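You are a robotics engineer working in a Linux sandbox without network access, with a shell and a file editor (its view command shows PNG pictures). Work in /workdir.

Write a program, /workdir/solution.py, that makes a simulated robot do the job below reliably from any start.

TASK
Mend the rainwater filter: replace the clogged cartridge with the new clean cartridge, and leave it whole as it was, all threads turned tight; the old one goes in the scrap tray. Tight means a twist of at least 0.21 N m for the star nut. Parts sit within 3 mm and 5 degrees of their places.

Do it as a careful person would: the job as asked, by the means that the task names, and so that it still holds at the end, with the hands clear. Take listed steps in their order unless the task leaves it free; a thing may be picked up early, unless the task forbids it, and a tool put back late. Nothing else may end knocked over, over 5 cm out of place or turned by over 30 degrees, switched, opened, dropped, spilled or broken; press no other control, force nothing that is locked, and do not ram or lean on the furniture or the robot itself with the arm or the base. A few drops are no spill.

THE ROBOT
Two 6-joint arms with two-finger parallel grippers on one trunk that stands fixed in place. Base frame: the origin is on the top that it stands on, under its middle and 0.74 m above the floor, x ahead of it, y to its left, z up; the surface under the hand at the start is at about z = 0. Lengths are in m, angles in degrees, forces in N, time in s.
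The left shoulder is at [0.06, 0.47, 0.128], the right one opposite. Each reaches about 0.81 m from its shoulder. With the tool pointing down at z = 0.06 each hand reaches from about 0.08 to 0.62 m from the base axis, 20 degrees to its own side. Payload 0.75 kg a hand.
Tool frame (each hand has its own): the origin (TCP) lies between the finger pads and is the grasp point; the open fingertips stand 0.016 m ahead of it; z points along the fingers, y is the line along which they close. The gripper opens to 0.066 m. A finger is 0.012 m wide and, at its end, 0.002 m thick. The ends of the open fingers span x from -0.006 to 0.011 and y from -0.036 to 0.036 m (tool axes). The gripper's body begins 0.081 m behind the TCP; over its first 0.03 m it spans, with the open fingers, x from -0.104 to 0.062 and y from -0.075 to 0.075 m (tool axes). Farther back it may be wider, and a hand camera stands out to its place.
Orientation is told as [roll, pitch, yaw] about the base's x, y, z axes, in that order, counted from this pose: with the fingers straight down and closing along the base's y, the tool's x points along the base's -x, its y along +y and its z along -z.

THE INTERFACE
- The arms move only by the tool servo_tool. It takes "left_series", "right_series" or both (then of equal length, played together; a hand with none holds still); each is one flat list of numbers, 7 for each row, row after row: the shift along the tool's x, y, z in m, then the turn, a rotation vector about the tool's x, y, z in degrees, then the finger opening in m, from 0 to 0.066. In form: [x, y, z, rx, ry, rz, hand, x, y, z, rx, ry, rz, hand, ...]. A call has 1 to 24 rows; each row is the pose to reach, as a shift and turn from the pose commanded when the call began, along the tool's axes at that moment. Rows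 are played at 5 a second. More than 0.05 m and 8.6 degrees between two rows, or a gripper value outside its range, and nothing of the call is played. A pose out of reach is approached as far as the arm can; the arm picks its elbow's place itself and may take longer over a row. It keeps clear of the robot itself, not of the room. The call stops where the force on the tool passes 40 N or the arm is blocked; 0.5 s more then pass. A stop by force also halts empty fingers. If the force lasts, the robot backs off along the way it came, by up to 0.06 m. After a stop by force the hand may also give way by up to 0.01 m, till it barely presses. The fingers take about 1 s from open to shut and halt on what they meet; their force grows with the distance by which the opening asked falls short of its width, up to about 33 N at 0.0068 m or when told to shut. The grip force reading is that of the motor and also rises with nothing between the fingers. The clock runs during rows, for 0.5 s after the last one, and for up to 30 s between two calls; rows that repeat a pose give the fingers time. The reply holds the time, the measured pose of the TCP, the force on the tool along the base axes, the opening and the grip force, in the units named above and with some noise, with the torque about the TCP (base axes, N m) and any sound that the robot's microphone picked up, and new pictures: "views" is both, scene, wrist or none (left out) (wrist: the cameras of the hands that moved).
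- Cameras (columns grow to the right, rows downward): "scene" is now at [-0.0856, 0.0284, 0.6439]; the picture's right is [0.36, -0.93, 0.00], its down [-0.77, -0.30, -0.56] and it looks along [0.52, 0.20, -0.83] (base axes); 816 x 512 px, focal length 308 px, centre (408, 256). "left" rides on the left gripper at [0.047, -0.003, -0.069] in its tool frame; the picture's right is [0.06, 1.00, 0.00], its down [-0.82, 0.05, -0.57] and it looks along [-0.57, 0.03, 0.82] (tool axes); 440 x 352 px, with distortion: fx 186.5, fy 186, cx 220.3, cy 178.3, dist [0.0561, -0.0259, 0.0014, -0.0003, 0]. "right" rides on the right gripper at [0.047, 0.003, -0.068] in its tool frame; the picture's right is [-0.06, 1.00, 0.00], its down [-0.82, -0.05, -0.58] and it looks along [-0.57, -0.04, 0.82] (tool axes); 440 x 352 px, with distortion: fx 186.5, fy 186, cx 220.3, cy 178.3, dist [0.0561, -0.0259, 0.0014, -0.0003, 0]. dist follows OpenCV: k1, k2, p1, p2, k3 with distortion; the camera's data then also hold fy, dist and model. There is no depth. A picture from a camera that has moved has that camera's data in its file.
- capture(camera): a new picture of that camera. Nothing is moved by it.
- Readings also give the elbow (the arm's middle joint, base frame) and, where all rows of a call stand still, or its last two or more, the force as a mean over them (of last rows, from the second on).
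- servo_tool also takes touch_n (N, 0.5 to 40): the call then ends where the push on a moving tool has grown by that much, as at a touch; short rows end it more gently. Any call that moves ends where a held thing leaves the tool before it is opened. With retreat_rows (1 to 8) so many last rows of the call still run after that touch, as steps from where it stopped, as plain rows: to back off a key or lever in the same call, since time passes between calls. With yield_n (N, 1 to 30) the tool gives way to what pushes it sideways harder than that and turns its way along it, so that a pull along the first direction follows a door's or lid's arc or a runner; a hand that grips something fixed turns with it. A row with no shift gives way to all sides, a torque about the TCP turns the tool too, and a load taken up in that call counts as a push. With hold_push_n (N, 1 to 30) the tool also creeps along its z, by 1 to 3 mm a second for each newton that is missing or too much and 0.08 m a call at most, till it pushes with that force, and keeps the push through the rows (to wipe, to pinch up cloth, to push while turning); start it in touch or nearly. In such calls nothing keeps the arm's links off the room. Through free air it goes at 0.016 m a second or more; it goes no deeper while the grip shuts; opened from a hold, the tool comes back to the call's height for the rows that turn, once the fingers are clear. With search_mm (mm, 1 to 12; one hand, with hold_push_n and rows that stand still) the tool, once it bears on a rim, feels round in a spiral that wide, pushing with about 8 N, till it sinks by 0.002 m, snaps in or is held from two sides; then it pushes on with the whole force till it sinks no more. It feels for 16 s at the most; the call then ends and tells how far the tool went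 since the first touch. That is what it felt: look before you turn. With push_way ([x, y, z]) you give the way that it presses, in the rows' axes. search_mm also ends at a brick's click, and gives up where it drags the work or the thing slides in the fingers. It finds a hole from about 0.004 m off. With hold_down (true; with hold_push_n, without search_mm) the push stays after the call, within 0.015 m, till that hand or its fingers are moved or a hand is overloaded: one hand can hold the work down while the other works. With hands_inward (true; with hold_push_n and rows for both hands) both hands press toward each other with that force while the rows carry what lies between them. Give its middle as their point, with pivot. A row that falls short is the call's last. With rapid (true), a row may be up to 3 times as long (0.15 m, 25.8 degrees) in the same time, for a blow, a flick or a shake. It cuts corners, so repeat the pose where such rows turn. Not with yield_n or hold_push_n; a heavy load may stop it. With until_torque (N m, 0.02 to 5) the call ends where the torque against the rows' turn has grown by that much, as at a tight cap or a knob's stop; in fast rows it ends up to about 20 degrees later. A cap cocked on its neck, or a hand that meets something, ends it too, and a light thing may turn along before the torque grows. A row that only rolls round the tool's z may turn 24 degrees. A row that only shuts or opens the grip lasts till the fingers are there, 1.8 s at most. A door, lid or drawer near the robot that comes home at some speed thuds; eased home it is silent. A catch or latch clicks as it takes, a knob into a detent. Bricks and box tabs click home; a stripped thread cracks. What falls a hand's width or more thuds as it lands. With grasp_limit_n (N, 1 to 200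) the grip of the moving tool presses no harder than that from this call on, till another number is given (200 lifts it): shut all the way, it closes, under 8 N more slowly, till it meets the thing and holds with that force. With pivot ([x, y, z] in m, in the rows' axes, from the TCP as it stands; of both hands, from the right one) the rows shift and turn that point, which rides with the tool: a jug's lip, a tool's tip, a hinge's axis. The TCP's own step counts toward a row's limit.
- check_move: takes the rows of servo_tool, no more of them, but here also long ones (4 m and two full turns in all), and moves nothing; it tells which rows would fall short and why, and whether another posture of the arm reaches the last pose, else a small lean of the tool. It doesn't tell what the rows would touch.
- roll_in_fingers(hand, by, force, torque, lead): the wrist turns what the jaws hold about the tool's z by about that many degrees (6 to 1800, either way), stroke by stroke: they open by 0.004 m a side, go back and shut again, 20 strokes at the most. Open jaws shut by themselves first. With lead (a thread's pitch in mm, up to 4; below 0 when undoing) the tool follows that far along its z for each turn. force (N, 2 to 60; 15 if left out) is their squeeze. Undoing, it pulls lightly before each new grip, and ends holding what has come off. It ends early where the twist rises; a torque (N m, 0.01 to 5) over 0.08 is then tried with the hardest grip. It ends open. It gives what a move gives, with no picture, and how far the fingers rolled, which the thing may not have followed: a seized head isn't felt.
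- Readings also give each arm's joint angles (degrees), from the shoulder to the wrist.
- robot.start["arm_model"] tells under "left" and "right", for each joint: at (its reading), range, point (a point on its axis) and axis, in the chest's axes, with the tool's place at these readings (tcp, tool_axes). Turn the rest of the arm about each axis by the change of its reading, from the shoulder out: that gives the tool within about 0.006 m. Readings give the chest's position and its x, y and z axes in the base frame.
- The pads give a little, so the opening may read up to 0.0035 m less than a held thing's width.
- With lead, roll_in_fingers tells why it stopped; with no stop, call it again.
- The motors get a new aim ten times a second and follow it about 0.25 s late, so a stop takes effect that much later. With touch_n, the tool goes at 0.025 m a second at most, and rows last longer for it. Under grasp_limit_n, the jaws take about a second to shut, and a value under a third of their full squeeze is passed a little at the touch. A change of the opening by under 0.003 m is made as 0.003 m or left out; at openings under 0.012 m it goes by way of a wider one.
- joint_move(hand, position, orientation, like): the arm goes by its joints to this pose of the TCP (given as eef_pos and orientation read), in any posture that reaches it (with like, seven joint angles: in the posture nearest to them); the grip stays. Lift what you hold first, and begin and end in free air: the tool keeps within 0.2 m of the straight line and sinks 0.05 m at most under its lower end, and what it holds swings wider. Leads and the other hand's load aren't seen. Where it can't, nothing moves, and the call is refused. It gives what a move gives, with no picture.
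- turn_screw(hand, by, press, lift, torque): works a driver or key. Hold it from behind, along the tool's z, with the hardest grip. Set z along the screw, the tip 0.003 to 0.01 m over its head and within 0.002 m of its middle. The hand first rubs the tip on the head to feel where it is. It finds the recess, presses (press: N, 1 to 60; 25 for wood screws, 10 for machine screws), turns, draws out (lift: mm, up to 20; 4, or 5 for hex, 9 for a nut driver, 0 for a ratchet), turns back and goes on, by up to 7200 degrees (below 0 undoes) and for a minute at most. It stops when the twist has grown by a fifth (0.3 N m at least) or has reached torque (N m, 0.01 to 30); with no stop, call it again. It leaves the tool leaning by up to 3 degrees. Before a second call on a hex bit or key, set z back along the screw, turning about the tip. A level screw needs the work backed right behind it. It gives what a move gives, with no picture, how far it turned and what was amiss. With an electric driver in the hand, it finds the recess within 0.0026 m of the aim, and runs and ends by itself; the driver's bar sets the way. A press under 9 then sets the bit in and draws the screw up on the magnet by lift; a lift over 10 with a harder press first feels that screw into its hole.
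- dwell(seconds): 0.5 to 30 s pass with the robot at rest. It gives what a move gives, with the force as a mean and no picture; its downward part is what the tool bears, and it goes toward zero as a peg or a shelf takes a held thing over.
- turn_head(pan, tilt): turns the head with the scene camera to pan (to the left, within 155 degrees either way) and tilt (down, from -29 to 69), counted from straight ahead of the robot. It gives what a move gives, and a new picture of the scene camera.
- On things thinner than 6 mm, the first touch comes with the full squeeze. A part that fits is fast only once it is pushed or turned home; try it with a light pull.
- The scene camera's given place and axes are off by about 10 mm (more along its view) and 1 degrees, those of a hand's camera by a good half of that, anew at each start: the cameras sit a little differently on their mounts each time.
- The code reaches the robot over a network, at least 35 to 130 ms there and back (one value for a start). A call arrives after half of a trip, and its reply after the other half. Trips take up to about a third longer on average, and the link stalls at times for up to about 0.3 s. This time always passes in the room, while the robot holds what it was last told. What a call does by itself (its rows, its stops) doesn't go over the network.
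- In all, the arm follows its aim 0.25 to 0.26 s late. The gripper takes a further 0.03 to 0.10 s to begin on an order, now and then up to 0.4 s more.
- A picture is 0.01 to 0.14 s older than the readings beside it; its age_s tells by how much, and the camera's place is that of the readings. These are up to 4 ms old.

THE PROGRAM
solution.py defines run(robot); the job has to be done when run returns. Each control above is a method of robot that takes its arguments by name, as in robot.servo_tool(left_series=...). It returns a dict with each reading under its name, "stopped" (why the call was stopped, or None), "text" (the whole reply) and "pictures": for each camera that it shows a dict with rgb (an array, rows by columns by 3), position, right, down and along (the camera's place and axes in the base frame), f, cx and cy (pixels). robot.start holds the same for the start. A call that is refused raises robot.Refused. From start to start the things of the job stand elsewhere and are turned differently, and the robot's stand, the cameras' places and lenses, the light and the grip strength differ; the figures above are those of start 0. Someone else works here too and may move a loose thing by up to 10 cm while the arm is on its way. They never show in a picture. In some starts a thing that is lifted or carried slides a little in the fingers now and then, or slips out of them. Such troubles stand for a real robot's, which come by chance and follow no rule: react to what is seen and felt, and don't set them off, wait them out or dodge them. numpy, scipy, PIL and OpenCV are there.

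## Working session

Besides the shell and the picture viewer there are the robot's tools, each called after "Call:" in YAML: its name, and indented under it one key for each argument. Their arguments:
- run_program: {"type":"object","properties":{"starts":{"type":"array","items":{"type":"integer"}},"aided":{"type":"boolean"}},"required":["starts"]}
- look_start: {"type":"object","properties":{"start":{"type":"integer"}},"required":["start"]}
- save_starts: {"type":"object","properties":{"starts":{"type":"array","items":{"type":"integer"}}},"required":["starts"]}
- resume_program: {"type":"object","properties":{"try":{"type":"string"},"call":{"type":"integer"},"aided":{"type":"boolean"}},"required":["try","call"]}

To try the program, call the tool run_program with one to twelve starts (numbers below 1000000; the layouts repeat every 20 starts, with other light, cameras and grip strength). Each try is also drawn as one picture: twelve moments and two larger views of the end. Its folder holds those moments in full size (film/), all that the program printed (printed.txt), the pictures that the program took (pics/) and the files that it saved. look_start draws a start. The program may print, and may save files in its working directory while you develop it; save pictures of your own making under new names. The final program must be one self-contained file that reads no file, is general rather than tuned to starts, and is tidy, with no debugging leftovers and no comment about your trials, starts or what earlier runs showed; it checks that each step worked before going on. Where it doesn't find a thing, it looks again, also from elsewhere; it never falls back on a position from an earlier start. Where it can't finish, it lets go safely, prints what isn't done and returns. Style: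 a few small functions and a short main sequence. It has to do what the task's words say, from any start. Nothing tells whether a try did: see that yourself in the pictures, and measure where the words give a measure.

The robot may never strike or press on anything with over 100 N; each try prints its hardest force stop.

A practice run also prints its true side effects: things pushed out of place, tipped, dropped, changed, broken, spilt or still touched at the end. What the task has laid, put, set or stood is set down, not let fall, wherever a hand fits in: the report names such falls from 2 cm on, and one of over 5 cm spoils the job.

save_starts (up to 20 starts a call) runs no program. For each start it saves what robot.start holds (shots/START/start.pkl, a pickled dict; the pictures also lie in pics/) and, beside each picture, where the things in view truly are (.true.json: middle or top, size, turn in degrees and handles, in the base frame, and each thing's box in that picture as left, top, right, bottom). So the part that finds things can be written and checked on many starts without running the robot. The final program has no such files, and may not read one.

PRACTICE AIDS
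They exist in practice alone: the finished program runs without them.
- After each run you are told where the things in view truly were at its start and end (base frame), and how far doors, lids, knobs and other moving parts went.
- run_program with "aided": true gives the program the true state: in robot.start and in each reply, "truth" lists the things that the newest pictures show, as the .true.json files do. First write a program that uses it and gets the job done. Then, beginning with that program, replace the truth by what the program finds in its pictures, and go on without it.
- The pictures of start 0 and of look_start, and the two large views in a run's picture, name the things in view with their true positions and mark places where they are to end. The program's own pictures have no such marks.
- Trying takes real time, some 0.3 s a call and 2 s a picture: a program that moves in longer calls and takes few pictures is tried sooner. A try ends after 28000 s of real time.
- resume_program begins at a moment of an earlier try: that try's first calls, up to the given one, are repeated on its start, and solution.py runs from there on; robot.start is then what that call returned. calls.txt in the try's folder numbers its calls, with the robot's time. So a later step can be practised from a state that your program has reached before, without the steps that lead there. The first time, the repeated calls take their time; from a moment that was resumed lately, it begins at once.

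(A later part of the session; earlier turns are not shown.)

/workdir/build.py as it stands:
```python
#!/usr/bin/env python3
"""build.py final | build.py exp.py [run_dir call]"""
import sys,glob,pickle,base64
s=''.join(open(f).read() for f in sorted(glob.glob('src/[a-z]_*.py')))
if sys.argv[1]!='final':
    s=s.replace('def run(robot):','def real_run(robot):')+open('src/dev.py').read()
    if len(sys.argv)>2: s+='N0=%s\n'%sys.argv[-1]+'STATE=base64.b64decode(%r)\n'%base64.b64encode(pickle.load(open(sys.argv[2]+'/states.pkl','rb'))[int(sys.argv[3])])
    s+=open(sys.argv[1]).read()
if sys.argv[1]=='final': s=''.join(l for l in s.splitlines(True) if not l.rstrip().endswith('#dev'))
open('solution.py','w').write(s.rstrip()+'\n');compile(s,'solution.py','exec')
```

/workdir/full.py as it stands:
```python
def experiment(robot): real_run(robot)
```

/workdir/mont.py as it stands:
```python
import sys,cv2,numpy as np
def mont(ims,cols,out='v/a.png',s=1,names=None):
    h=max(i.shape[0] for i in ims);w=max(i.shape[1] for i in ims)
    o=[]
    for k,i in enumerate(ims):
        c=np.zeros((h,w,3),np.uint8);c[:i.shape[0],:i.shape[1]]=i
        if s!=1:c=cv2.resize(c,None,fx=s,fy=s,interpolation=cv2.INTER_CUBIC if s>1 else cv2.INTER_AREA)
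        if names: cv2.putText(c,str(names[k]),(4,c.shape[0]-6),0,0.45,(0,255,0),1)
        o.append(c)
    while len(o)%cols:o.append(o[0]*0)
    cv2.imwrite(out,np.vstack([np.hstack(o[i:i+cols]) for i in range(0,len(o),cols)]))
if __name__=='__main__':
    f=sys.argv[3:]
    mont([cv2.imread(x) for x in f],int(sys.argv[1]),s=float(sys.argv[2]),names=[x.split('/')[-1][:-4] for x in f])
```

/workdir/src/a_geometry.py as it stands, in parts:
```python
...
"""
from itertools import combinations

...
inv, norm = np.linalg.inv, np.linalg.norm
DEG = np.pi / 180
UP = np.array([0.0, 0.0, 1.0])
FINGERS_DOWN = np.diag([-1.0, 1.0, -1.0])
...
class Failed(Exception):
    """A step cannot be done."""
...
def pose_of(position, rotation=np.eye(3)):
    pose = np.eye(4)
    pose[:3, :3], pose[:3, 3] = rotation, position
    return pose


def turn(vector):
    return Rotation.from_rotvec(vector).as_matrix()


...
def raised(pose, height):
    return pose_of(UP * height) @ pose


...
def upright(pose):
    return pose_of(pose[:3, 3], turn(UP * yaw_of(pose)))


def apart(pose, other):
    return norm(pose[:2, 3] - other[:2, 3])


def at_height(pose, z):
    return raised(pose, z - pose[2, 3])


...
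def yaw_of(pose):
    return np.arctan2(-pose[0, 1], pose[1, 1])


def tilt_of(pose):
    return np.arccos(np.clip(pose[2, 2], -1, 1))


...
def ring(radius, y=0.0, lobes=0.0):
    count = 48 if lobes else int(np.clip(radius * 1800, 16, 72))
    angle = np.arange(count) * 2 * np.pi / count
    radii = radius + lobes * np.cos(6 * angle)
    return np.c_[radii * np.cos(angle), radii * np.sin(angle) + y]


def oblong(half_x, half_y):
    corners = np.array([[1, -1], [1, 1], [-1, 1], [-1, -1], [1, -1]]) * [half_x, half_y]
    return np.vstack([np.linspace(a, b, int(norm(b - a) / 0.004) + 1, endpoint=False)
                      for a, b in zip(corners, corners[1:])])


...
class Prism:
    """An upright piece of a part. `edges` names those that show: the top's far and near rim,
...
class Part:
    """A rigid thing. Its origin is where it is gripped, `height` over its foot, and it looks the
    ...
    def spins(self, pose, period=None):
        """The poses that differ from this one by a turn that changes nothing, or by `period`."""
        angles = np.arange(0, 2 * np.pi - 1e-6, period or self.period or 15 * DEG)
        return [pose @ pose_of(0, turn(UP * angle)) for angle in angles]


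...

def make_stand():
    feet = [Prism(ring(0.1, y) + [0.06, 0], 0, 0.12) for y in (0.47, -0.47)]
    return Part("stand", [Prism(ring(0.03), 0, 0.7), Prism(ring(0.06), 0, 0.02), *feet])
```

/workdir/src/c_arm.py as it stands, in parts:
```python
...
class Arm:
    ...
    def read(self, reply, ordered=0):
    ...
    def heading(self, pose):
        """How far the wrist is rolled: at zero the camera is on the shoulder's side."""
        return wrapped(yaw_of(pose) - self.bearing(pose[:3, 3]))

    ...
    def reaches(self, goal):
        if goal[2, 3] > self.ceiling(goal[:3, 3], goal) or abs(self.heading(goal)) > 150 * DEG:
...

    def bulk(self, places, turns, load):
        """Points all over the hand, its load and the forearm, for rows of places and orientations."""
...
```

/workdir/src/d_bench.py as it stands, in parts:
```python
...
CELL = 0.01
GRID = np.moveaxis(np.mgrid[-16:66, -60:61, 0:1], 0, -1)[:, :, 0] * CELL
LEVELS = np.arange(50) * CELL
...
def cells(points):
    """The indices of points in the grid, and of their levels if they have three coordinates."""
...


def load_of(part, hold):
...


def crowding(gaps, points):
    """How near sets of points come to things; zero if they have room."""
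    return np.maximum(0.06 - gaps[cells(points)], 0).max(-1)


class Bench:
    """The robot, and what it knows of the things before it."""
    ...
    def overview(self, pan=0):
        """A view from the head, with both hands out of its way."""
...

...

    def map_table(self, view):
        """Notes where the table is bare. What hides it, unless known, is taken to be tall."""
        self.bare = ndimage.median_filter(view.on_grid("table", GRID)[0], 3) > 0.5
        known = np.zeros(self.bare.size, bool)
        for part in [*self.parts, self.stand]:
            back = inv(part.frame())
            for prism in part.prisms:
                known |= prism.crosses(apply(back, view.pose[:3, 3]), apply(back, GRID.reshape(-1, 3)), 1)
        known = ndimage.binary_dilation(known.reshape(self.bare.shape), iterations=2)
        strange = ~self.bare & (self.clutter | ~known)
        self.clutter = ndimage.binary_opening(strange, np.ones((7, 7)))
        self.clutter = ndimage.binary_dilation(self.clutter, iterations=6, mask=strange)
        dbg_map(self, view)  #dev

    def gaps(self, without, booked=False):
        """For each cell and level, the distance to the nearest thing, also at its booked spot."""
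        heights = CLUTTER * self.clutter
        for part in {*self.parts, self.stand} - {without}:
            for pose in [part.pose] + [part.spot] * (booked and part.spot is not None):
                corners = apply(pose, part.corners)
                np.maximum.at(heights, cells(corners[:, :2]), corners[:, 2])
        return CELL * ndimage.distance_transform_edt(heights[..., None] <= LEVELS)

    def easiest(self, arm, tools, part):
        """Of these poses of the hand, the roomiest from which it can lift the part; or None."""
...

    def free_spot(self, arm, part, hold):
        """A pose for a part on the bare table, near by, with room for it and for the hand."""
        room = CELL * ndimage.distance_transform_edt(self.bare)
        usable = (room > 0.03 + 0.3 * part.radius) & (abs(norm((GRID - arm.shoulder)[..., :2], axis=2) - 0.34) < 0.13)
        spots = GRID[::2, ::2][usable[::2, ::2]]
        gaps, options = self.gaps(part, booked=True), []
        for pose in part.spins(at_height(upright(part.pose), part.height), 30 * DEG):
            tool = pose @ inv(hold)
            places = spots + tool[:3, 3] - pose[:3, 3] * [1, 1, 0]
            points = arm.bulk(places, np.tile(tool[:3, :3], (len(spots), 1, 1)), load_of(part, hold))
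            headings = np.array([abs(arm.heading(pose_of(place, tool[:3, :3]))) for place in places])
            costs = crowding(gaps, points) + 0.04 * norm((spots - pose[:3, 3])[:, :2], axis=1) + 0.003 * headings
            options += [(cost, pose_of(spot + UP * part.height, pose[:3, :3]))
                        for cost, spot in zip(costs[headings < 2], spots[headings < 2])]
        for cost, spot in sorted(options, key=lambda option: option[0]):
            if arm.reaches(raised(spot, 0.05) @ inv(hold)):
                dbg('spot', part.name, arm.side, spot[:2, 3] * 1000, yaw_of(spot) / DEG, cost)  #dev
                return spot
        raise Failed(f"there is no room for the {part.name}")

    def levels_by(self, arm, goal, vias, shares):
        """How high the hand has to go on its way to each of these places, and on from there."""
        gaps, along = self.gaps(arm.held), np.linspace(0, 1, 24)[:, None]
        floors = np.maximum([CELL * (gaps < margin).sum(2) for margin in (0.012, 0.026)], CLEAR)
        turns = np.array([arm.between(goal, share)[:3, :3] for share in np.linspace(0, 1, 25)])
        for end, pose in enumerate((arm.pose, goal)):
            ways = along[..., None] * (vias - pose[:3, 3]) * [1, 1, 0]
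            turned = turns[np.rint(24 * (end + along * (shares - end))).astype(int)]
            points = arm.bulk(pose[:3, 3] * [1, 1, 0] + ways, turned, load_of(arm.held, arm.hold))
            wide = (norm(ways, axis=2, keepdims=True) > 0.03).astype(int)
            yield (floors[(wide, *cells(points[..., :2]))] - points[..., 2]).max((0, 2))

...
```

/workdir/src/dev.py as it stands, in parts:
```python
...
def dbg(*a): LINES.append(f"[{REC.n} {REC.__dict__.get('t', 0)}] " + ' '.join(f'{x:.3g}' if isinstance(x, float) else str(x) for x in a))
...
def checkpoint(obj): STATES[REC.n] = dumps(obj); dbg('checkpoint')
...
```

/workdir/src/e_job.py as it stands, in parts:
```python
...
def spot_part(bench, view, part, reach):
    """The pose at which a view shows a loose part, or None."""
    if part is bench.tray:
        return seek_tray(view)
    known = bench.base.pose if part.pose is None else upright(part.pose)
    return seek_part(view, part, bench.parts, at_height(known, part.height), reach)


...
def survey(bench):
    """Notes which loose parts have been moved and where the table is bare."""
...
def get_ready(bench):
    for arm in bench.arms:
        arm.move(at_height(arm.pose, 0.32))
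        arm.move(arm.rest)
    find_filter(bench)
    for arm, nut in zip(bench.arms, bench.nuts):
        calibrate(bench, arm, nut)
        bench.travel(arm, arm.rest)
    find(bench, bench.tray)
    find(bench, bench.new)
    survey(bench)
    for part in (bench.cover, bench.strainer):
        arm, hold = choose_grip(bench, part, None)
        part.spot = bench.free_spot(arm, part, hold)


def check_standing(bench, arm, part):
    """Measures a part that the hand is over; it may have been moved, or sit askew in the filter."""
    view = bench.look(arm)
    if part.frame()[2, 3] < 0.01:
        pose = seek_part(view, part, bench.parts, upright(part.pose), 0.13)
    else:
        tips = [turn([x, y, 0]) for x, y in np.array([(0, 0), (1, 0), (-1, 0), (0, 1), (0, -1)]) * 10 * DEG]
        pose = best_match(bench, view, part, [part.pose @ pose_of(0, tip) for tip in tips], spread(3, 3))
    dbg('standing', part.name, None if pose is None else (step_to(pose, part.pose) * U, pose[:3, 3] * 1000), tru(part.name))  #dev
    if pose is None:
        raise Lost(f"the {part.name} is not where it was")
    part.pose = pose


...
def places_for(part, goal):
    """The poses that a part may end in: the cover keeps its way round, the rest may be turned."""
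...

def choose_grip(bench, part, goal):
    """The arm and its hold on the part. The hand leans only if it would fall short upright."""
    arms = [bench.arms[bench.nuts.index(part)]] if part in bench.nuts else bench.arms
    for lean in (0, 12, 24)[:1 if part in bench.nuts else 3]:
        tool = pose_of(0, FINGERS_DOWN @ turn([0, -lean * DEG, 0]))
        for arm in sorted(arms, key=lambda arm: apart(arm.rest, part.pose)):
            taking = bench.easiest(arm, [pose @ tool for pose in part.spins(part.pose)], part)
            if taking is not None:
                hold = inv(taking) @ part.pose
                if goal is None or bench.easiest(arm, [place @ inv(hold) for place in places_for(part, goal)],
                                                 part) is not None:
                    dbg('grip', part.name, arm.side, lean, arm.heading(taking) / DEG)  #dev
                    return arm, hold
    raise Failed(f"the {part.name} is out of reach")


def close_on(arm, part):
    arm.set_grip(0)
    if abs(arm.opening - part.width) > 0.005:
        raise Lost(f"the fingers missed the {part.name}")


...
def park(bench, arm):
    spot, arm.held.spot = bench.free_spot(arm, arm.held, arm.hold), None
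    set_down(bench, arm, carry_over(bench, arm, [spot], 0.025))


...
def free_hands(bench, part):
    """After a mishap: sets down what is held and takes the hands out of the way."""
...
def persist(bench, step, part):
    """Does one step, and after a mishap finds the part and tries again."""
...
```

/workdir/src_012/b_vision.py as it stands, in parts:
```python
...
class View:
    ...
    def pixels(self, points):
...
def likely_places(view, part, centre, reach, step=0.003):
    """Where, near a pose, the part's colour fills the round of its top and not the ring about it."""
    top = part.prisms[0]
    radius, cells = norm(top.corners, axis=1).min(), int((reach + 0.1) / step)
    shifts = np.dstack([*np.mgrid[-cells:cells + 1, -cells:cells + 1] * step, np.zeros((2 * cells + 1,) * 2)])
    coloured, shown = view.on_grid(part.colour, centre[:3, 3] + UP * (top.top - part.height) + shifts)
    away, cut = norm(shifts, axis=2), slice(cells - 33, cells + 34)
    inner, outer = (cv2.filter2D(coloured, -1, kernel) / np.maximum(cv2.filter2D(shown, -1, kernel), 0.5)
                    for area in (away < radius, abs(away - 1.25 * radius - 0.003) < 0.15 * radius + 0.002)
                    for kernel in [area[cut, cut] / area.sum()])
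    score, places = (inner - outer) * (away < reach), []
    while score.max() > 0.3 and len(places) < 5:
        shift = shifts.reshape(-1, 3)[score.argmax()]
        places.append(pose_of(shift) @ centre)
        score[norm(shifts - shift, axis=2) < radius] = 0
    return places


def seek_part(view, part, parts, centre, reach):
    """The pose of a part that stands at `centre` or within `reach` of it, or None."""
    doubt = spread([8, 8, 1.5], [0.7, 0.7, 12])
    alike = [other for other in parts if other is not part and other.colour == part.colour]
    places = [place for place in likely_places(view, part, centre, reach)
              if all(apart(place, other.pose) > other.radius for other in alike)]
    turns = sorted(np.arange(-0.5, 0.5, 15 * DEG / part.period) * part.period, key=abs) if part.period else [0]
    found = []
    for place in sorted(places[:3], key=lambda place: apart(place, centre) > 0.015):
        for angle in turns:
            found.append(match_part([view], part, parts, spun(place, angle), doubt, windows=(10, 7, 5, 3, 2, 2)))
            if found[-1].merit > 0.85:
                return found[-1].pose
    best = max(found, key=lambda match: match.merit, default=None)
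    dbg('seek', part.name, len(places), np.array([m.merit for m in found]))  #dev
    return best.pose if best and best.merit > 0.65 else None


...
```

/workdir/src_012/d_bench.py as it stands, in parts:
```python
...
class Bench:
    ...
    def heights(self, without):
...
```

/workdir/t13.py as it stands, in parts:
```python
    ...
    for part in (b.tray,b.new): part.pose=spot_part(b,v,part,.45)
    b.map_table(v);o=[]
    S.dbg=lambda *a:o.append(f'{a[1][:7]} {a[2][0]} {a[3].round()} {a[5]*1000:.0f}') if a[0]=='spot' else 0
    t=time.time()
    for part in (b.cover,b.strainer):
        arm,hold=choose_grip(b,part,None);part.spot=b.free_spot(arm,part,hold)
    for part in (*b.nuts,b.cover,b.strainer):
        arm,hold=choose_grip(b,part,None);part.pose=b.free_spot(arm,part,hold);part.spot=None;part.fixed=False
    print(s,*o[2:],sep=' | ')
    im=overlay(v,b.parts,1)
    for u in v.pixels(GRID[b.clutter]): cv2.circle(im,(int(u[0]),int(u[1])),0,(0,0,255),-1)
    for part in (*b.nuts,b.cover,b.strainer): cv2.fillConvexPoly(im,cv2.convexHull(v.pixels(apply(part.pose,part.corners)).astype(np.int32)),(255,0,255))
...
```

View /workdir/v/a.png

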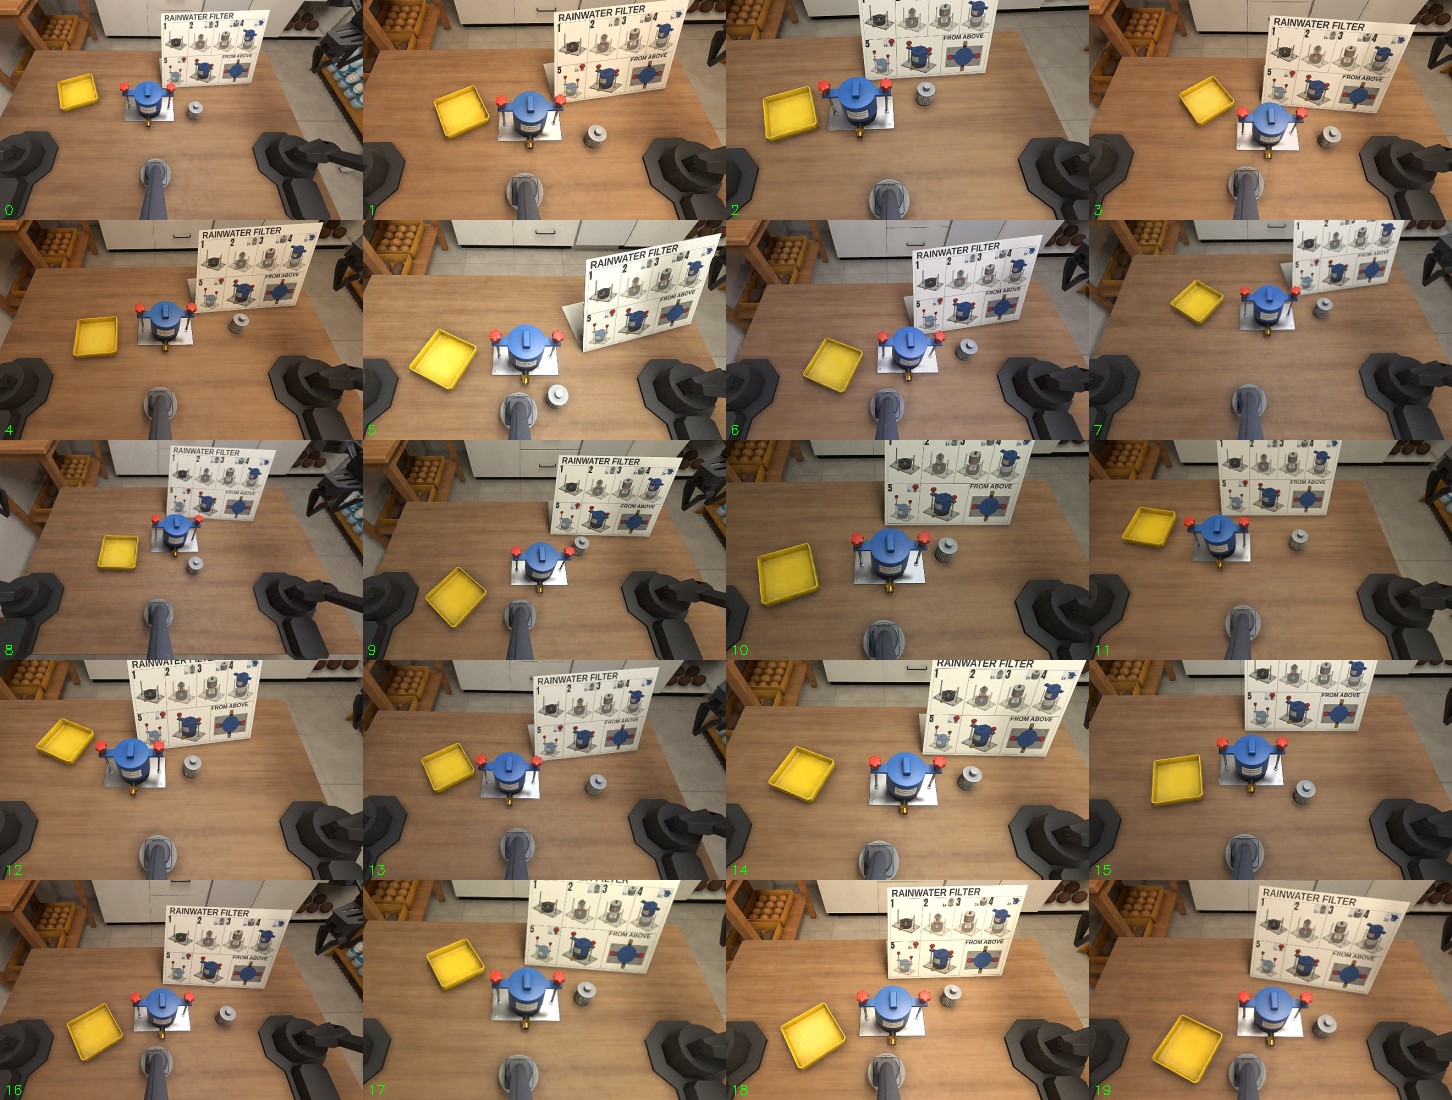

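```bash
cd /workdir && cat > sub.py <<'E'
def sub(f,a,b):
    f='src/'+{'a':'a_geometry','b':'b_vision','c':'c_arm','d':'d_bench','e':'e_job','dev':'dev'}.get(f,f)+'.py'
    s=open(f).read(); assert s.count(a)==1,(f,a,s.count(a)); open(f,'w').write(s.replace(a,b))
def between(f,a,z,b):
    f='src/'+{'a':'a_geometry','b':'b_vision','c':'c_arm','d':'d_bench','e':'e_job','dev':'dev'}.get(f,f)+'.py'
    s=open(f).read(); assert s.count(a)==1,(f,a,s.count(a)); i=s.index(a); j=s.index(z,i+1) if z else len(s); open(f,'w').write(s[:i]+b+s[j:])
E
python - <<'E'
from sub import *
between('d','    def free_spot','    def levels_by','''    def free_spot(self, arm, part, hold):
        """How cramped the best spot for a part on the bare table is, and the part's pose there."""
        usable = CELL * ndimage.distance_transform_edt(self.bare) > 0.03 + 0.3 * part.radius
        usable &= (abs(norm((GRID - arm.shoulder)[..., :2], axis=2) - 0.34) < 0.13) & (abs(GRID[..., 1]) < 0.45)
        spots = GRID[::2, ::2][usable[::2, ::2] & (GRID[::2, ::2, 0] > -0.07)]
        gaps, options = self.gaps(part, booked=True), []
        for pose in part.spins(at_height(upright(part.pose), part.height), 30 * DEG):
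            tool = pose @ inv(hold)
            places = spots + tool[:3, 3] - pose[:3, 3] * [1, 1, 0]
            points = arm.bulk(places, np.tile(tool[:3, :3], (len(spots), 1, 1)), load_of(part, hold))
            headings = np.array([abs(arm.heading(pose_of(place, tool[:3, :3]))) for place in places])
            costs = crowding(gaps, points) + 0.04 * norm((spots - pose[:3, 3])[:, :2], axis=1) + 0.003 * headings
            options += [(cost, pose_of(spot + UP * part.height, pose[:3, :3]))
                        for cost, spot in zip(costs[headings < 2], spots[headings < 2])]
        for cost, spot in sorted(options, key=lambda option: option[0]):
            if arm.reaches(raised(spot, 0.05) @ inv(hold)):
                dbg('spot', part.name, arm.side, spot[:2, 3] * 1000, yaw_of(spot) / DEG, cost)  #dev
                return cost, spot
        raise Failed(f"there is no room for the {part.name}")

''')
sub('d',"return np.maximum(0.06 - gaps[cells(points)], 0).max(-1)","return np.maximum(0.06 - gaps[cells(points)], 0).max(-1) ** 2 / 0.04")
between('e','def choose_grip','def close_on','''def hold_for(bench, arm, part, goal, lean):
    """How the arm can hold the part with this lean of the hand, to bring it to the goal; or None."""
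    tool = pose_of(0, FINGERS_DOWN @ turn([0, -lean, 0]))
    taking = bench.easiest(arm, [pose @ tool for pose in part.spins(part.pose)], part)
    if taking is None:
        return None
    hold = inv(taking) @ part.pose
    arrives = goal is None or bench.easiest(arm, [place @ inv(hold) for place in places_for(part, goal)],
                                            part) is not None
    return hold if arrives else None


def choose_grip(bench, part, goal):
    """The arm and its hold on the part; without a goal, the arm that has room to stand it.
    The hand leans only if it would fall short upright."""
    options = []
    for arm in [bench.arms[bench.nuts.index(part)]] if part in bench.nuts else bench.arms:
        for lean in np.radians((0,) if part.period else (0, 12, 24)):
            hold = hold_for(bench, arm, part, goal, lean)
            if hold is not None:
                cost = bench.free_spot(arm, part, hold)[0] if goal is None else 0
                options.append((cost + 0.07 * lean + 0.05 * apart(arm.rest, part.pose), arm, hold))
                dbg('grip', part.name, arm.side, lean / DEG, options[-1][0])  #dev
                break
    if not options:
        raise Failed(f"the {part.name} is out of reach")
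    return min(options, key=lambda option: option[0])[1:]


''')
sub('e',"part.spot = bench.free_spot(arm, part, hold)","part.spot = bench.free_spot(arm, part, hold)[1]")
sub('e',"bench.free_spot(arm, arm.held, arm.hold), None","bench.free_spot(arm, arm.held, arm.hold)[1], None")
s=open('t13.py').read()
s=s.replace("part.spot=b.free_spot(arm,part,hold)","part.spot=b.free_spot(arm,part,hold)[1]").replace("part.pose=b.free_spot(arm,part,hold);","c,part.pose=b.free_spot(arm,part,hold);o.append(f'{arm.side[0]}{tilt_of(pose_of(0,FINGERS_DOWN)@hold)/DEG:.0f} {(part.pose[:2,3]*100).round()} {c*1000:.0f}');").replace("o[2:]","o").replace("    S.dbg=lambda *a:o.append","    #")
s=s.replace("    b.map_table(v)","""    T={t['name']:t for t in pickle.load(open(f'ov/{s}.pkl','rb'))['truth']}
    for a in b.arms:a.errors[6:8]=b.base.pose[:2,3]-T['filter cover']['centre'][:2]
    b.map_table(v)""")
s=s.replace("GRID[b.clutter]): cv2.circle(im,(int(u[0]),int(u[1])),0,(0,0,255),-1)","GRID[b.clutter]): cv2.circle(im,(int(u[0]),int(u[1])),1,(0,0,255),-1)\n    for u in v.pixels(GRID[b.bare]): cv2.circle(im,(int(u[0]),int(u[1])),0,(0,255,0),-1)")
open('t13.py','w').write(s)
E
./build.py full.py && time python t13.py
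```

```text
0 | l0 [44. 20.] 8 | r0 [ 10. -20.] 10 | l0 [14. 22.] 10 | l0 [-4. 24.] 15
1 | l0 [42. 28.] 13 | r0 [ 22. -32.] 35 | r0 [  0. -24.] 14 | l0 [ 8. 16.] 12
2 | l0 [40. 36.] 11 | r0 [ 14. -16.] 9 | l0 [ 6. 20.] 10 | l0 [44. 20.] 9
3 | l0 [22. 28.] 11 | r0 [  8. -26.] 72 | r0 [ -6. -24.] 12 | l12 [ 8. 16.] 11
4 | l0 [40. 16.] 7 | r0 [ 26. -38.] 37 | r0 [ 10. -16.] 10 | r0 [ -4. -24.] 15
5 | l0 [-4. 24.] 11 | r0 [ -6. -20.] 25 | l0 [34. 12.] 9 | r0 [  6. -24.] 11
6 | l0 [32. 24.] 12 | r0 [ -6. -28.] 53 | r0 [  2. -18.] 17 | l12 [30.  8.] 9
7 | l0 [22. 14.] 9 | r0 [ 28. -42.] 12 | r0 [ 16. -18.] 9 | r0 [16. -4.] 11
8 | l0 [44. 20.] 9 | r0 [ -2. -22.] 17 | r0 [ 22. -28.] 10 | r0 [16. -2.] 14
9 | l0 [30. 10.] 6 | r0 [ 24. -36.] 52 | r0 [  0. -20.] 10 | r0 [ 16. -28.] 14
10 | l0 [38. 30.] 12 | r0 [ 20. -30.] 19 | r0 [  6. -20.] 10 | l0 [36. 14.] 9
11 | l0 [44. 20.] 9 | r0 [ 14. -12.] 9 | l0 [10. 18.] 9 | l0 [-4. 26.] 15
12 | l0 [42. 18.] 16 | r0 [ 12. -18.] 10 | l0 [ 6. 20.] 10 | l0 [20. 30.] 12
13 | l0 [38. 16.] 7 | r0 [ -6. -18.] 20 | l0 [ 6. 20.] 9 | r0 [ 10. -16.] 11
14 | l0 [34. 10.] 7 | r0 [ -6. -16.] 51 | r0 [  4. -26.] 11 | l12 [ 4. 18.] 12
15 | l0 [40. 16.] 7 | r0 [ -6. -24.] 28 | r0 [ 28. -28.] 13 | r0 [  6. -24.] 12
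16 | l0 [26. 32.] 11 | r0 [ -6. -28.] 31 | l0 [34. 10.] 9 | r0 [  2. -20.] 12
17 | l0 [22. 30.] 10 | r0 [ 20. -30.] 19 | r0 [  6. -20.] 10 | l0 [12. 20.] 10
18 | l0 [32. 26.] 11 | r0 [ 16. -28.] 30 | r0 [  2. -22.] 10 | l0 [32.  8.] 8
19 | l0 [26. 26.] 12 | r0 [  6. -24.] 71 | r0 [ -6. -24.] 14 | l12 [32.  8.] 9
real	0m55.631s
user	0m57.786s
sys	0m1.392s
```

View /workdir/v/a.png

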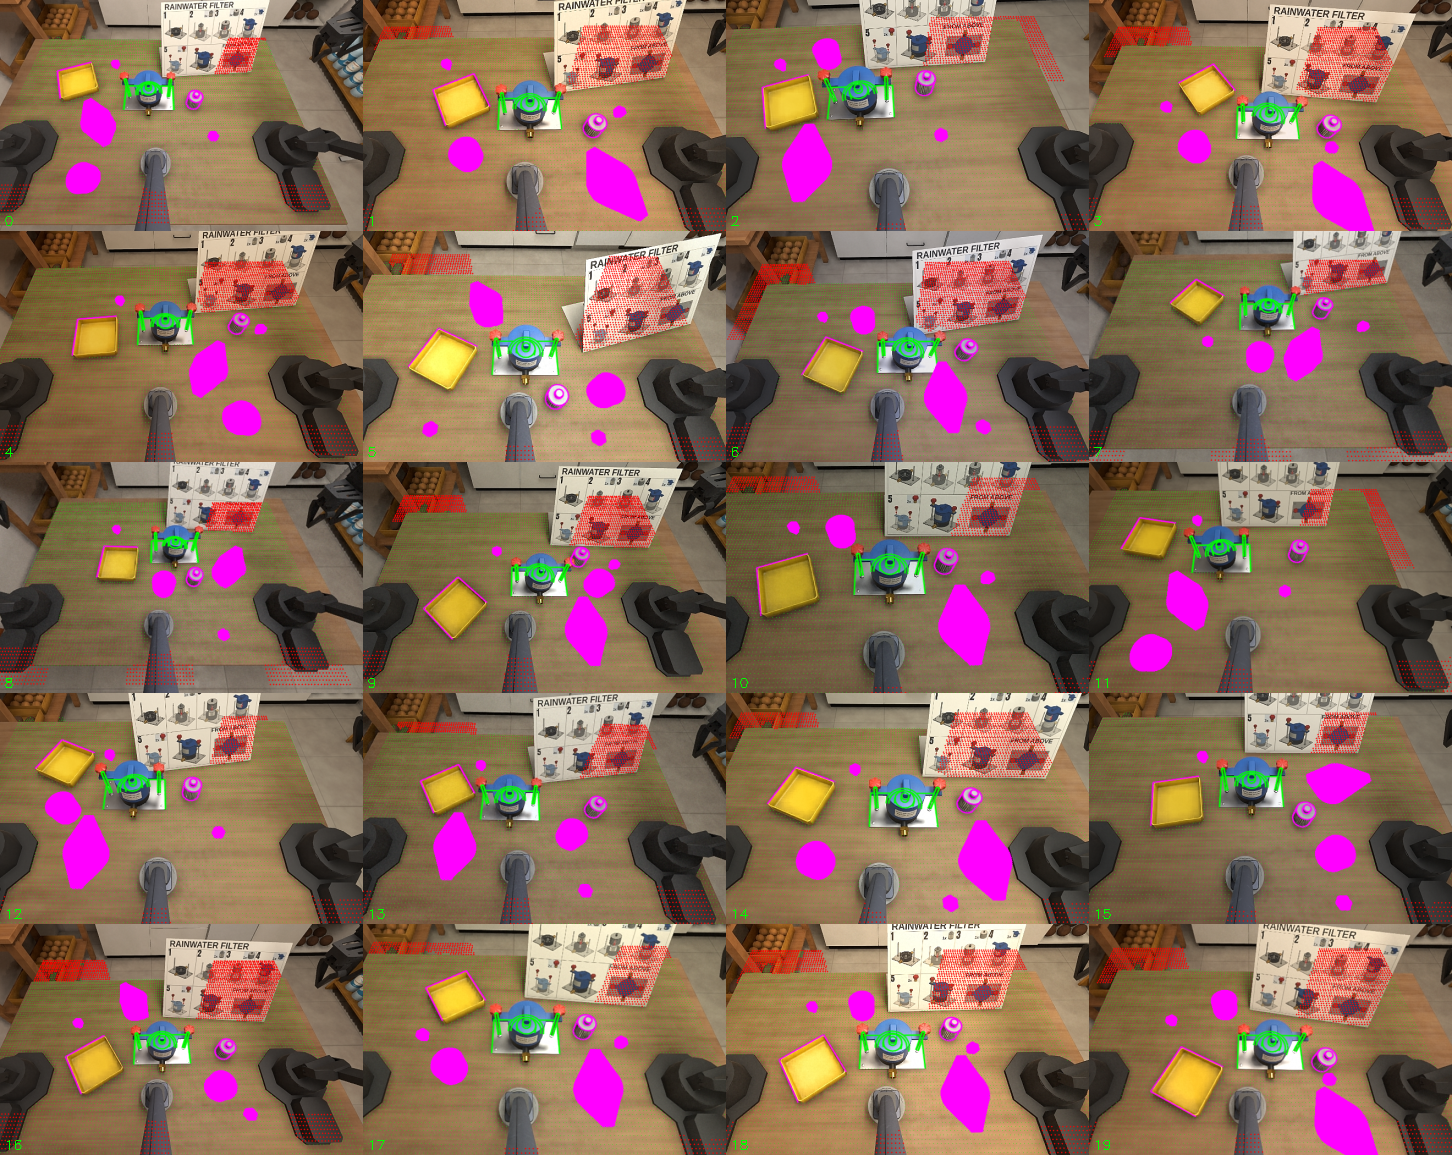

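```bash
cd /workdir && ls runs/013_start5/film | head -20; python - <<'E'
import cv2,pickle,numpy as np,glob
from mont import mont
a=cv2.imread('runs/013_start5/film.png');print(a.shape)
fs=sorted(glob.glob('runs/013_start5/film/*'))
p=pickle.load(open('ov/5.pkl','rb'))['pictures']['scene']
print({k:v for k,v in p.items() if k!='rgb'})
h=a.shape[0]
mont([cv2.resize(a[int(h*.55):],None,fx=.8,fy=.8),cv2.resize(p['rgb'][330:,300:520,::-1],None,fx=2,fy=2)],1)
E
```

```text
00_0s.png
01_0s.png
02_5s.png
03_5s.png
04_5s.png
05_5s.png
06_9s.png
07_9s.png
08_9s.png
09_9s.png
10_9s.png
11_9s.png
(1000, 1280, 3)
{'position': array([-0.0858,  0.    ,  0.6384]), 'right': array([-1.e-04, -1.e+00,  0.e+00]), 'down': array([-0.8665,  0.    , -0.4992]), 'along': array([ 0.4992,  0.    , -0.8665]), 'f': 382.1, 'cx': 408.0, 'cy': 256.0, 'age_s': 0.051}
```

View /workdir/v/a.png

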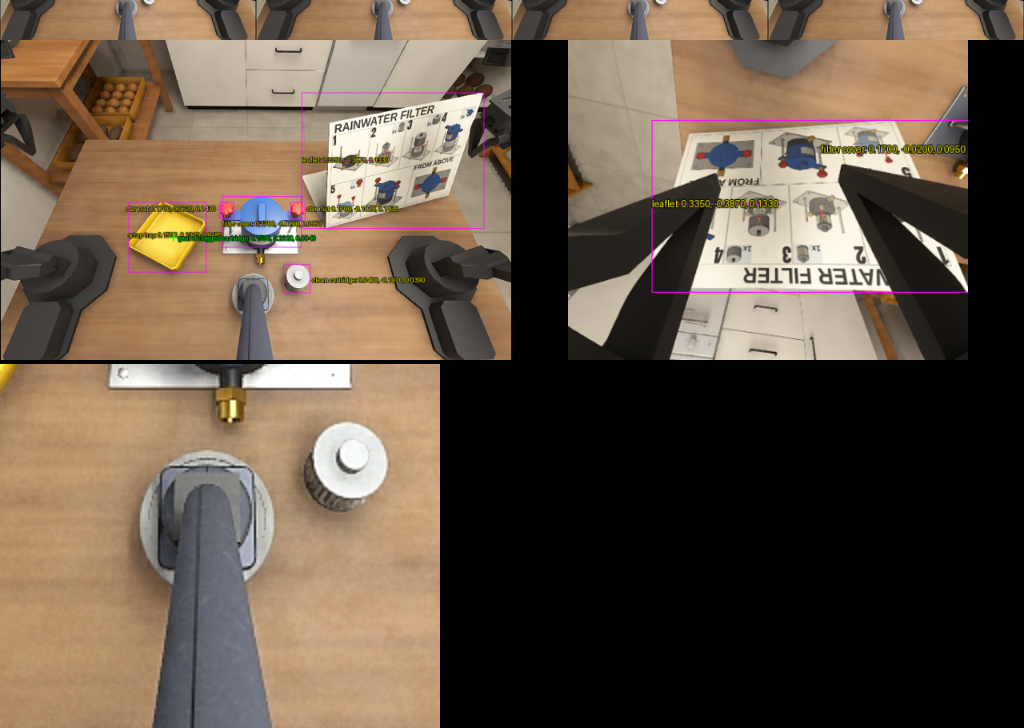

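```bash
cd /workdir && python - <<'E'
from sub import *
between('a','def make_stand','\n\n# ----' if 0 else None,'''def make_stand():
    feet = [Prism(ring(radius, y) + [0.06, 0], 0, top) for y in (0.47, -0.47)
            for radius, top in ((0.105, 0.04), (0.075, 0.17))]
    neck = [Prism(ring(0.025) - [0.4 * (z - 0.1), 0], z, z + 0.05) for z in np.arange(0.1, 0.45, 0.05)]
    return Part("stand", [Prism(ring(0.055), 0, 0.03), Prism(oblong(0.04, 0.04), 0, 0.14), *neck, *feet])


''')
sub('d',"return CELL * ndimage.distance_transform_edt(heights[..., None] <= LEVELS)","return CELL * ndimage.distance_transform_edt(heights[..., None] <= LEVELS, sampling=(1, 1, 1.5))")
sub('d','''"""For each cell and level, the distance to the nearest thing, also at its booked spot."""''','''"""For each cell and level, the distance to the nearest thing, also at its booked spot.
        Heights are better known than places, so they count for more."""''')
sub('d',"[CELL * (gaps < margin).sum(2) for margin in (0.012, 0.026)]","[CELL * (gaps < margin).sum(2) + 0.005 for margin in (0.016, 0.028)]")
E
./build.py full.py && time python t13.py
```

```text
0 | l0 [44. 20.] 8 | r0 [ 18. -24.] 9 | l0 [10. 18.] 9 | l0 [-4. 28.] 16
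1 | l0 [40. 32.] 13 | r0 [ 22. -32.] 21 | r0 [  2. -20.] 12 | l0 [ 8. 18.] 11
2 | l0 [40. 40.] 12 | r0 [ 20. -18.] 8 | l0 [ 8. 20.] 9 | l0 [46. 26.] 11
3 | l0 [20. 26.] 10 | r0 [ -4. -28.] 34 | r0 [  2. -16.] 18 | l12 [10. 14.] 10
4 | l0 [40. 16.] 7 | r0 [ 26. -40.] 25 | r0 [ 10. -18.] 10 | r0 [ -4. -28.] 16
5 | l0 [34. 28.] 11 | r0 [ -6. -20.] 15 | l0 [34. 10.] 8 | r0 [  6. -24.] 11
6 | l0 [32. 24.] 12 | r0 [ -4. -28.] 33 | r0 [  2. -18.] 17 | l12 [30.  8.] 9
7 | l0 [22. 14.] 7 | r0 [ 24. -34.] 9 | r0 [ 16. -18.] 9 | r0 [16. -2.] 9
8 | l0 [42. 18.] 8 | r0 [ 32. -42.] 17 | r0 [ 22. -28.] 10 | r0 [16. -2.] 12
9 | l0 [30. 10.] 6 | r0 [ -4. -28.] 34 | r0 [  2. -18.] 14 | r0 [ 16. -28.] 12
10 | l0 [ 4. 20.] 12 | r0 [ 20. -28.] 10 | r0 [  6. -18.] 9 | l0 [36. 16.] 11
11 | l0 [50. 32.] 13 | r0 [ 14. -14.] 9 | l0 [10. 18.] 8 | l0 [-6. 28.] 16
12 | l0 [28. 44.] 15 | r0 [ 20. -20.] 8 | l0 [10. 18.] 8 | l0 [20. 30.] 12
13 | l0 [38. 16.] 7 | r0 [ -6. -18.] 16 | l0 [ 6. 20.] 9 | r0 [ 10. -16.] 11
14 | l0 [34. 10.] 7 | r0 [ 10. -26.] 34 | r0 [ -2. -18.] 11 | l12 [ 6. 16.] 11
15 | l0 [40. 20.] 8 | r0 [ 28. -44.] 21 | r0 [ 28. -28.] 13 | r0 [  4. -18.] 12
16 | l0 [26. 30.] 11 | r0 [ -4. -28.] 35 | r0 [  2. -16.] 19 | l0 [30. 18.] 10
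17 | l0 [22. 30.] 10 | r0 [ 22. -30.] 11 | r0 [  6. -18.] 10 | l0 [14. 20.] 9
18 | l0 [26. 28.] 11 | r0 [ 20. -30.] 24 | r0 [  6. -24.] 10 | l0 [30. 14.] 10
19 | l0 [22. 28.] 12 | r0 [  6. -24.] 71 | r0 [ -6. -18.] 12 | l12 [26. 14.] 10
real	0m57.945s
user	1m0.788s
sys	0m1.363s
```

View /workdir/v/a.png

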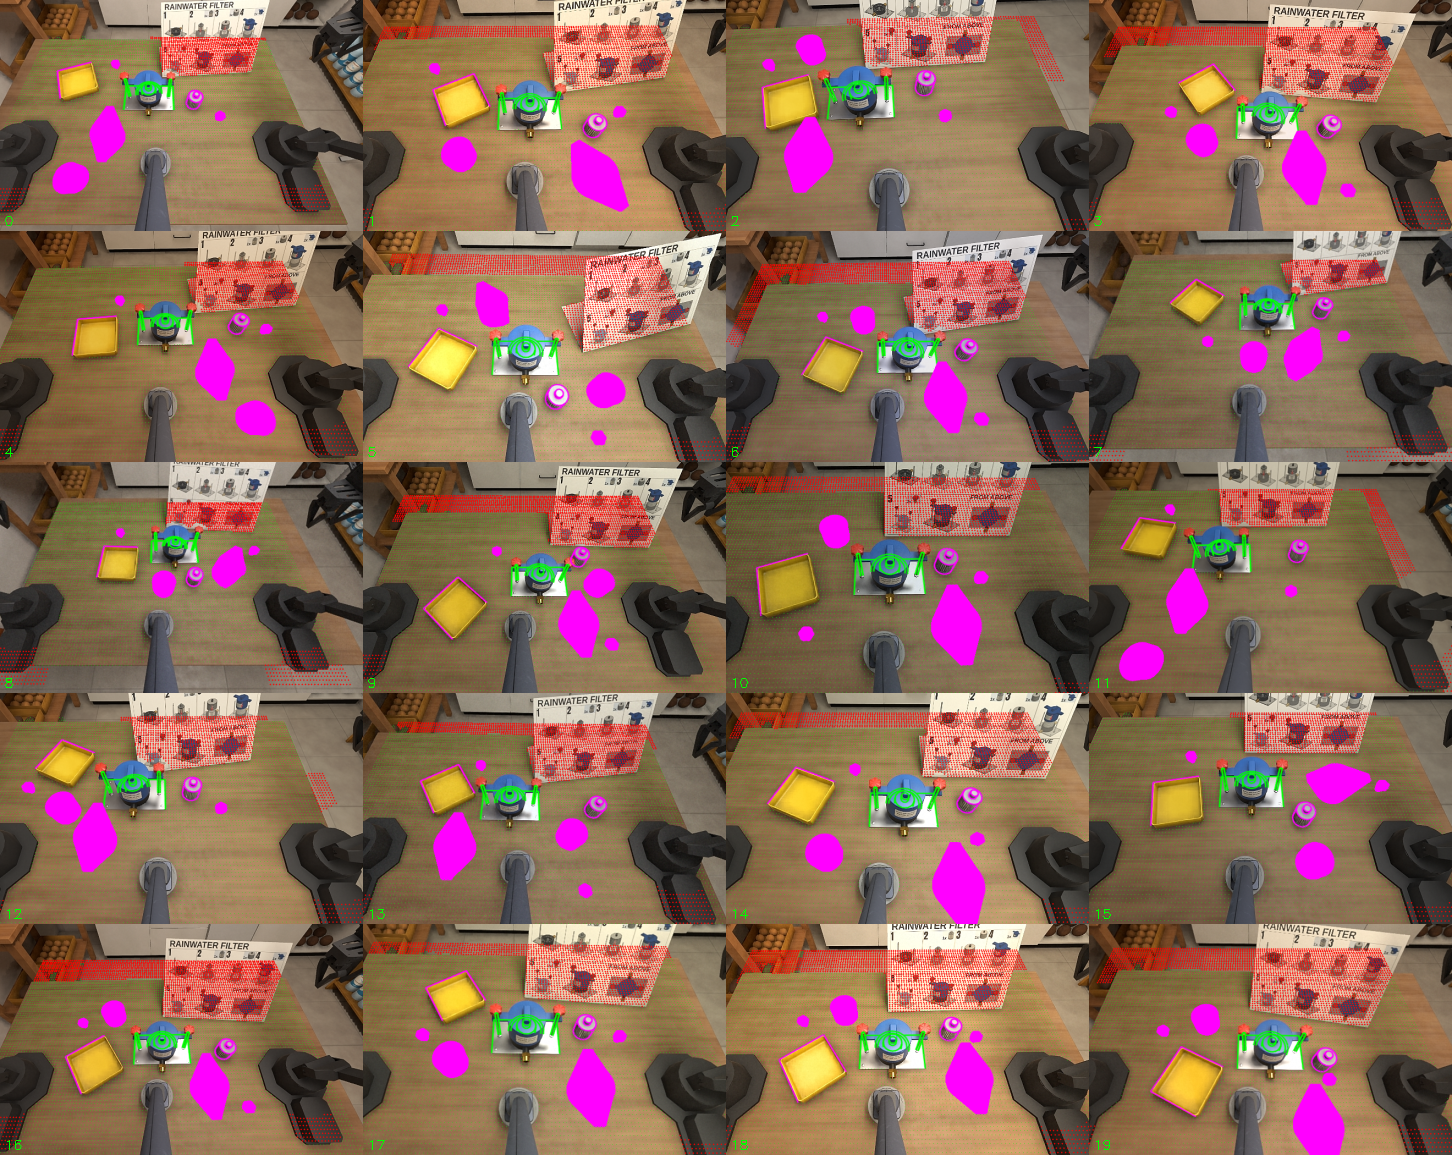

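```bash
cd /workdir && python - <<'E'
from sub import *
sub('d',"- 0.34) < 0.13) & (abs(GRID[..., 1]) < 0.45)","- 0.355) < 0.165) & (abs(GRID[..., 1]) < 0.45)")
sub('d',"> -0.07)]","> -0.09)]")
sub('b','''def seek_part(view, part, parts, centre, reach):
    """The pose of a part that stands at `centre` or within `reach` of it, or None."""''','''def seek_part(view, part, parts, centre, reach, vacant):
    """The pose of a part that stands at `centre` or at a vacant place within `reach`, or None."""''')
sub('b','''    alike = [other for other in parts if other is not part and other.colour == part.colour]
    places = [place for place in likely_places(view, part, centre, reach)
              if all(apart(place, other.pose) > other.radius for other in alike)]
''','''    places = list(islice(filter(vacant, likely_places(view, part, centre, reach)), 3))
''')
sub('b',"sorted(places[:3], key","sorted(places, key")
sub('b','''    score, places = (inner - outer) * (away < reach), []
    while score.max() > 0.3 and len(places) < 5:
        shift = shifts.reshape(-1, 3)[score.argmax()]
        places.append(pose_of(shift) @ centre)
        score[norm(shifts - shift, axis=2) < radius] = 0
    return places
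''','''    score = (inner - outer) * (away < reach)
    while score.max() > 0.3:
        shift = shifts.reshape(-1, 3)[score.argmax()]
        yield pose_of(shift) @ centre
        score[norm(shifts - shift, axis=2) < radius] = 0
''')
sub('a',"from itertools import combinations","from itertools import combinations, islice")
sub('d','''    def map_table(self, view):''','''    def seek(self, view, part, centre, reach):
        """The pose at which a view shows a part standing, apart from its likes and the clutter."""
        alike = [other for other in self.parts if other is not part and other.colour == part.colour]
        return seek_part(view, part, self.parts, centre, reach, lambda place: (
            not self.clutter[cells(place[:2, 3])] and all(apart(place, other.pose) > other.radius for other in alike)))

    def map_table(self, view):''')
sub('e',"return seek_part(view, part, bench.parts, at_height(known, part.height), reach)","return bench.seek(view, part, at_height(known, part.height), reach)")
sub('e',"pose = seek_part(view, part, bench.parts, upright(part.pose), 0.13)","pose = bench.seek(view, part, upright(part.pose), 0.13)")
between('e','def run(robot):',None,'''def give_up(bench, part):
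    try:
        free_hands(bench, part)
        bench.overview()
    except (Failed, Mishap) as trouble:
        print(f"The hands are not clear: {trouble}.")


def run(robot):
    bench = Bench(robot)
    steps = [*((take_off, part) for part in (*bench.nuts, bench.cover, bench.strainer)), (scrap, bench.old),
             *((put_in, part) for part in (bench.new, bench.strainer, bench.cover)),
             *((screw_on, nut) for nut in bench.nuts)]
    try:
        get_ready(bench)
        while steps:
            checkpoint((bench, len(steps)))  #dev
            persist(bench, *steps[0])
            steps.pop(0)
        survey(bench)
        print("The filter is whole and tight; the clogged cartridge is in the scrap tray.")
    except (Failed, Mishap) as trouble:
        dbg('STOPPED', trouble)  #dev
        print(f"Stopped: {trouble}. Not done:",
              "; ".join(f"{step.__name__.replace('_', ' ')} the {part.name}" for step, part in steps))
        give_up(bench, steps[0][1] if steps else bench.cover)
''')
E
./build.py full.py && python t13.py | awk -F'|' '{print $1,$3}' | tr '\n' ' '; nproc
```

```text
0   r0 [ 18. -24.] 9  1   r0 [ 20. -32.] 17  2   r0 [ 20. -18.] 8  3   r0 [  2. -28.] 31  4   r0 [ 20. -32.] 19  5   r0 [ -8. -20.] 14  6   r0 [  6. -28.] 30  7   r0 [ 24. -34.] 9  8   r0 [  0. -20.] 15  9   r0 [ 22. -32.] 17  10   r0 [ 26. -42.] 27  11   r0 [ 14. -14.] 9  12   r0 [ 20. -20.] 8  13   r0 [  6. -20.] 9  14   r0 [ 14. -28.] 30  15   r0 [ 12. -28.] 18  16   r0 [  2. -28.] 32  17   r0 [ 22. -30.] 11  18   r0 [ 18. -30.] 18  19   r0 [  6. -28.] 55  2
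```

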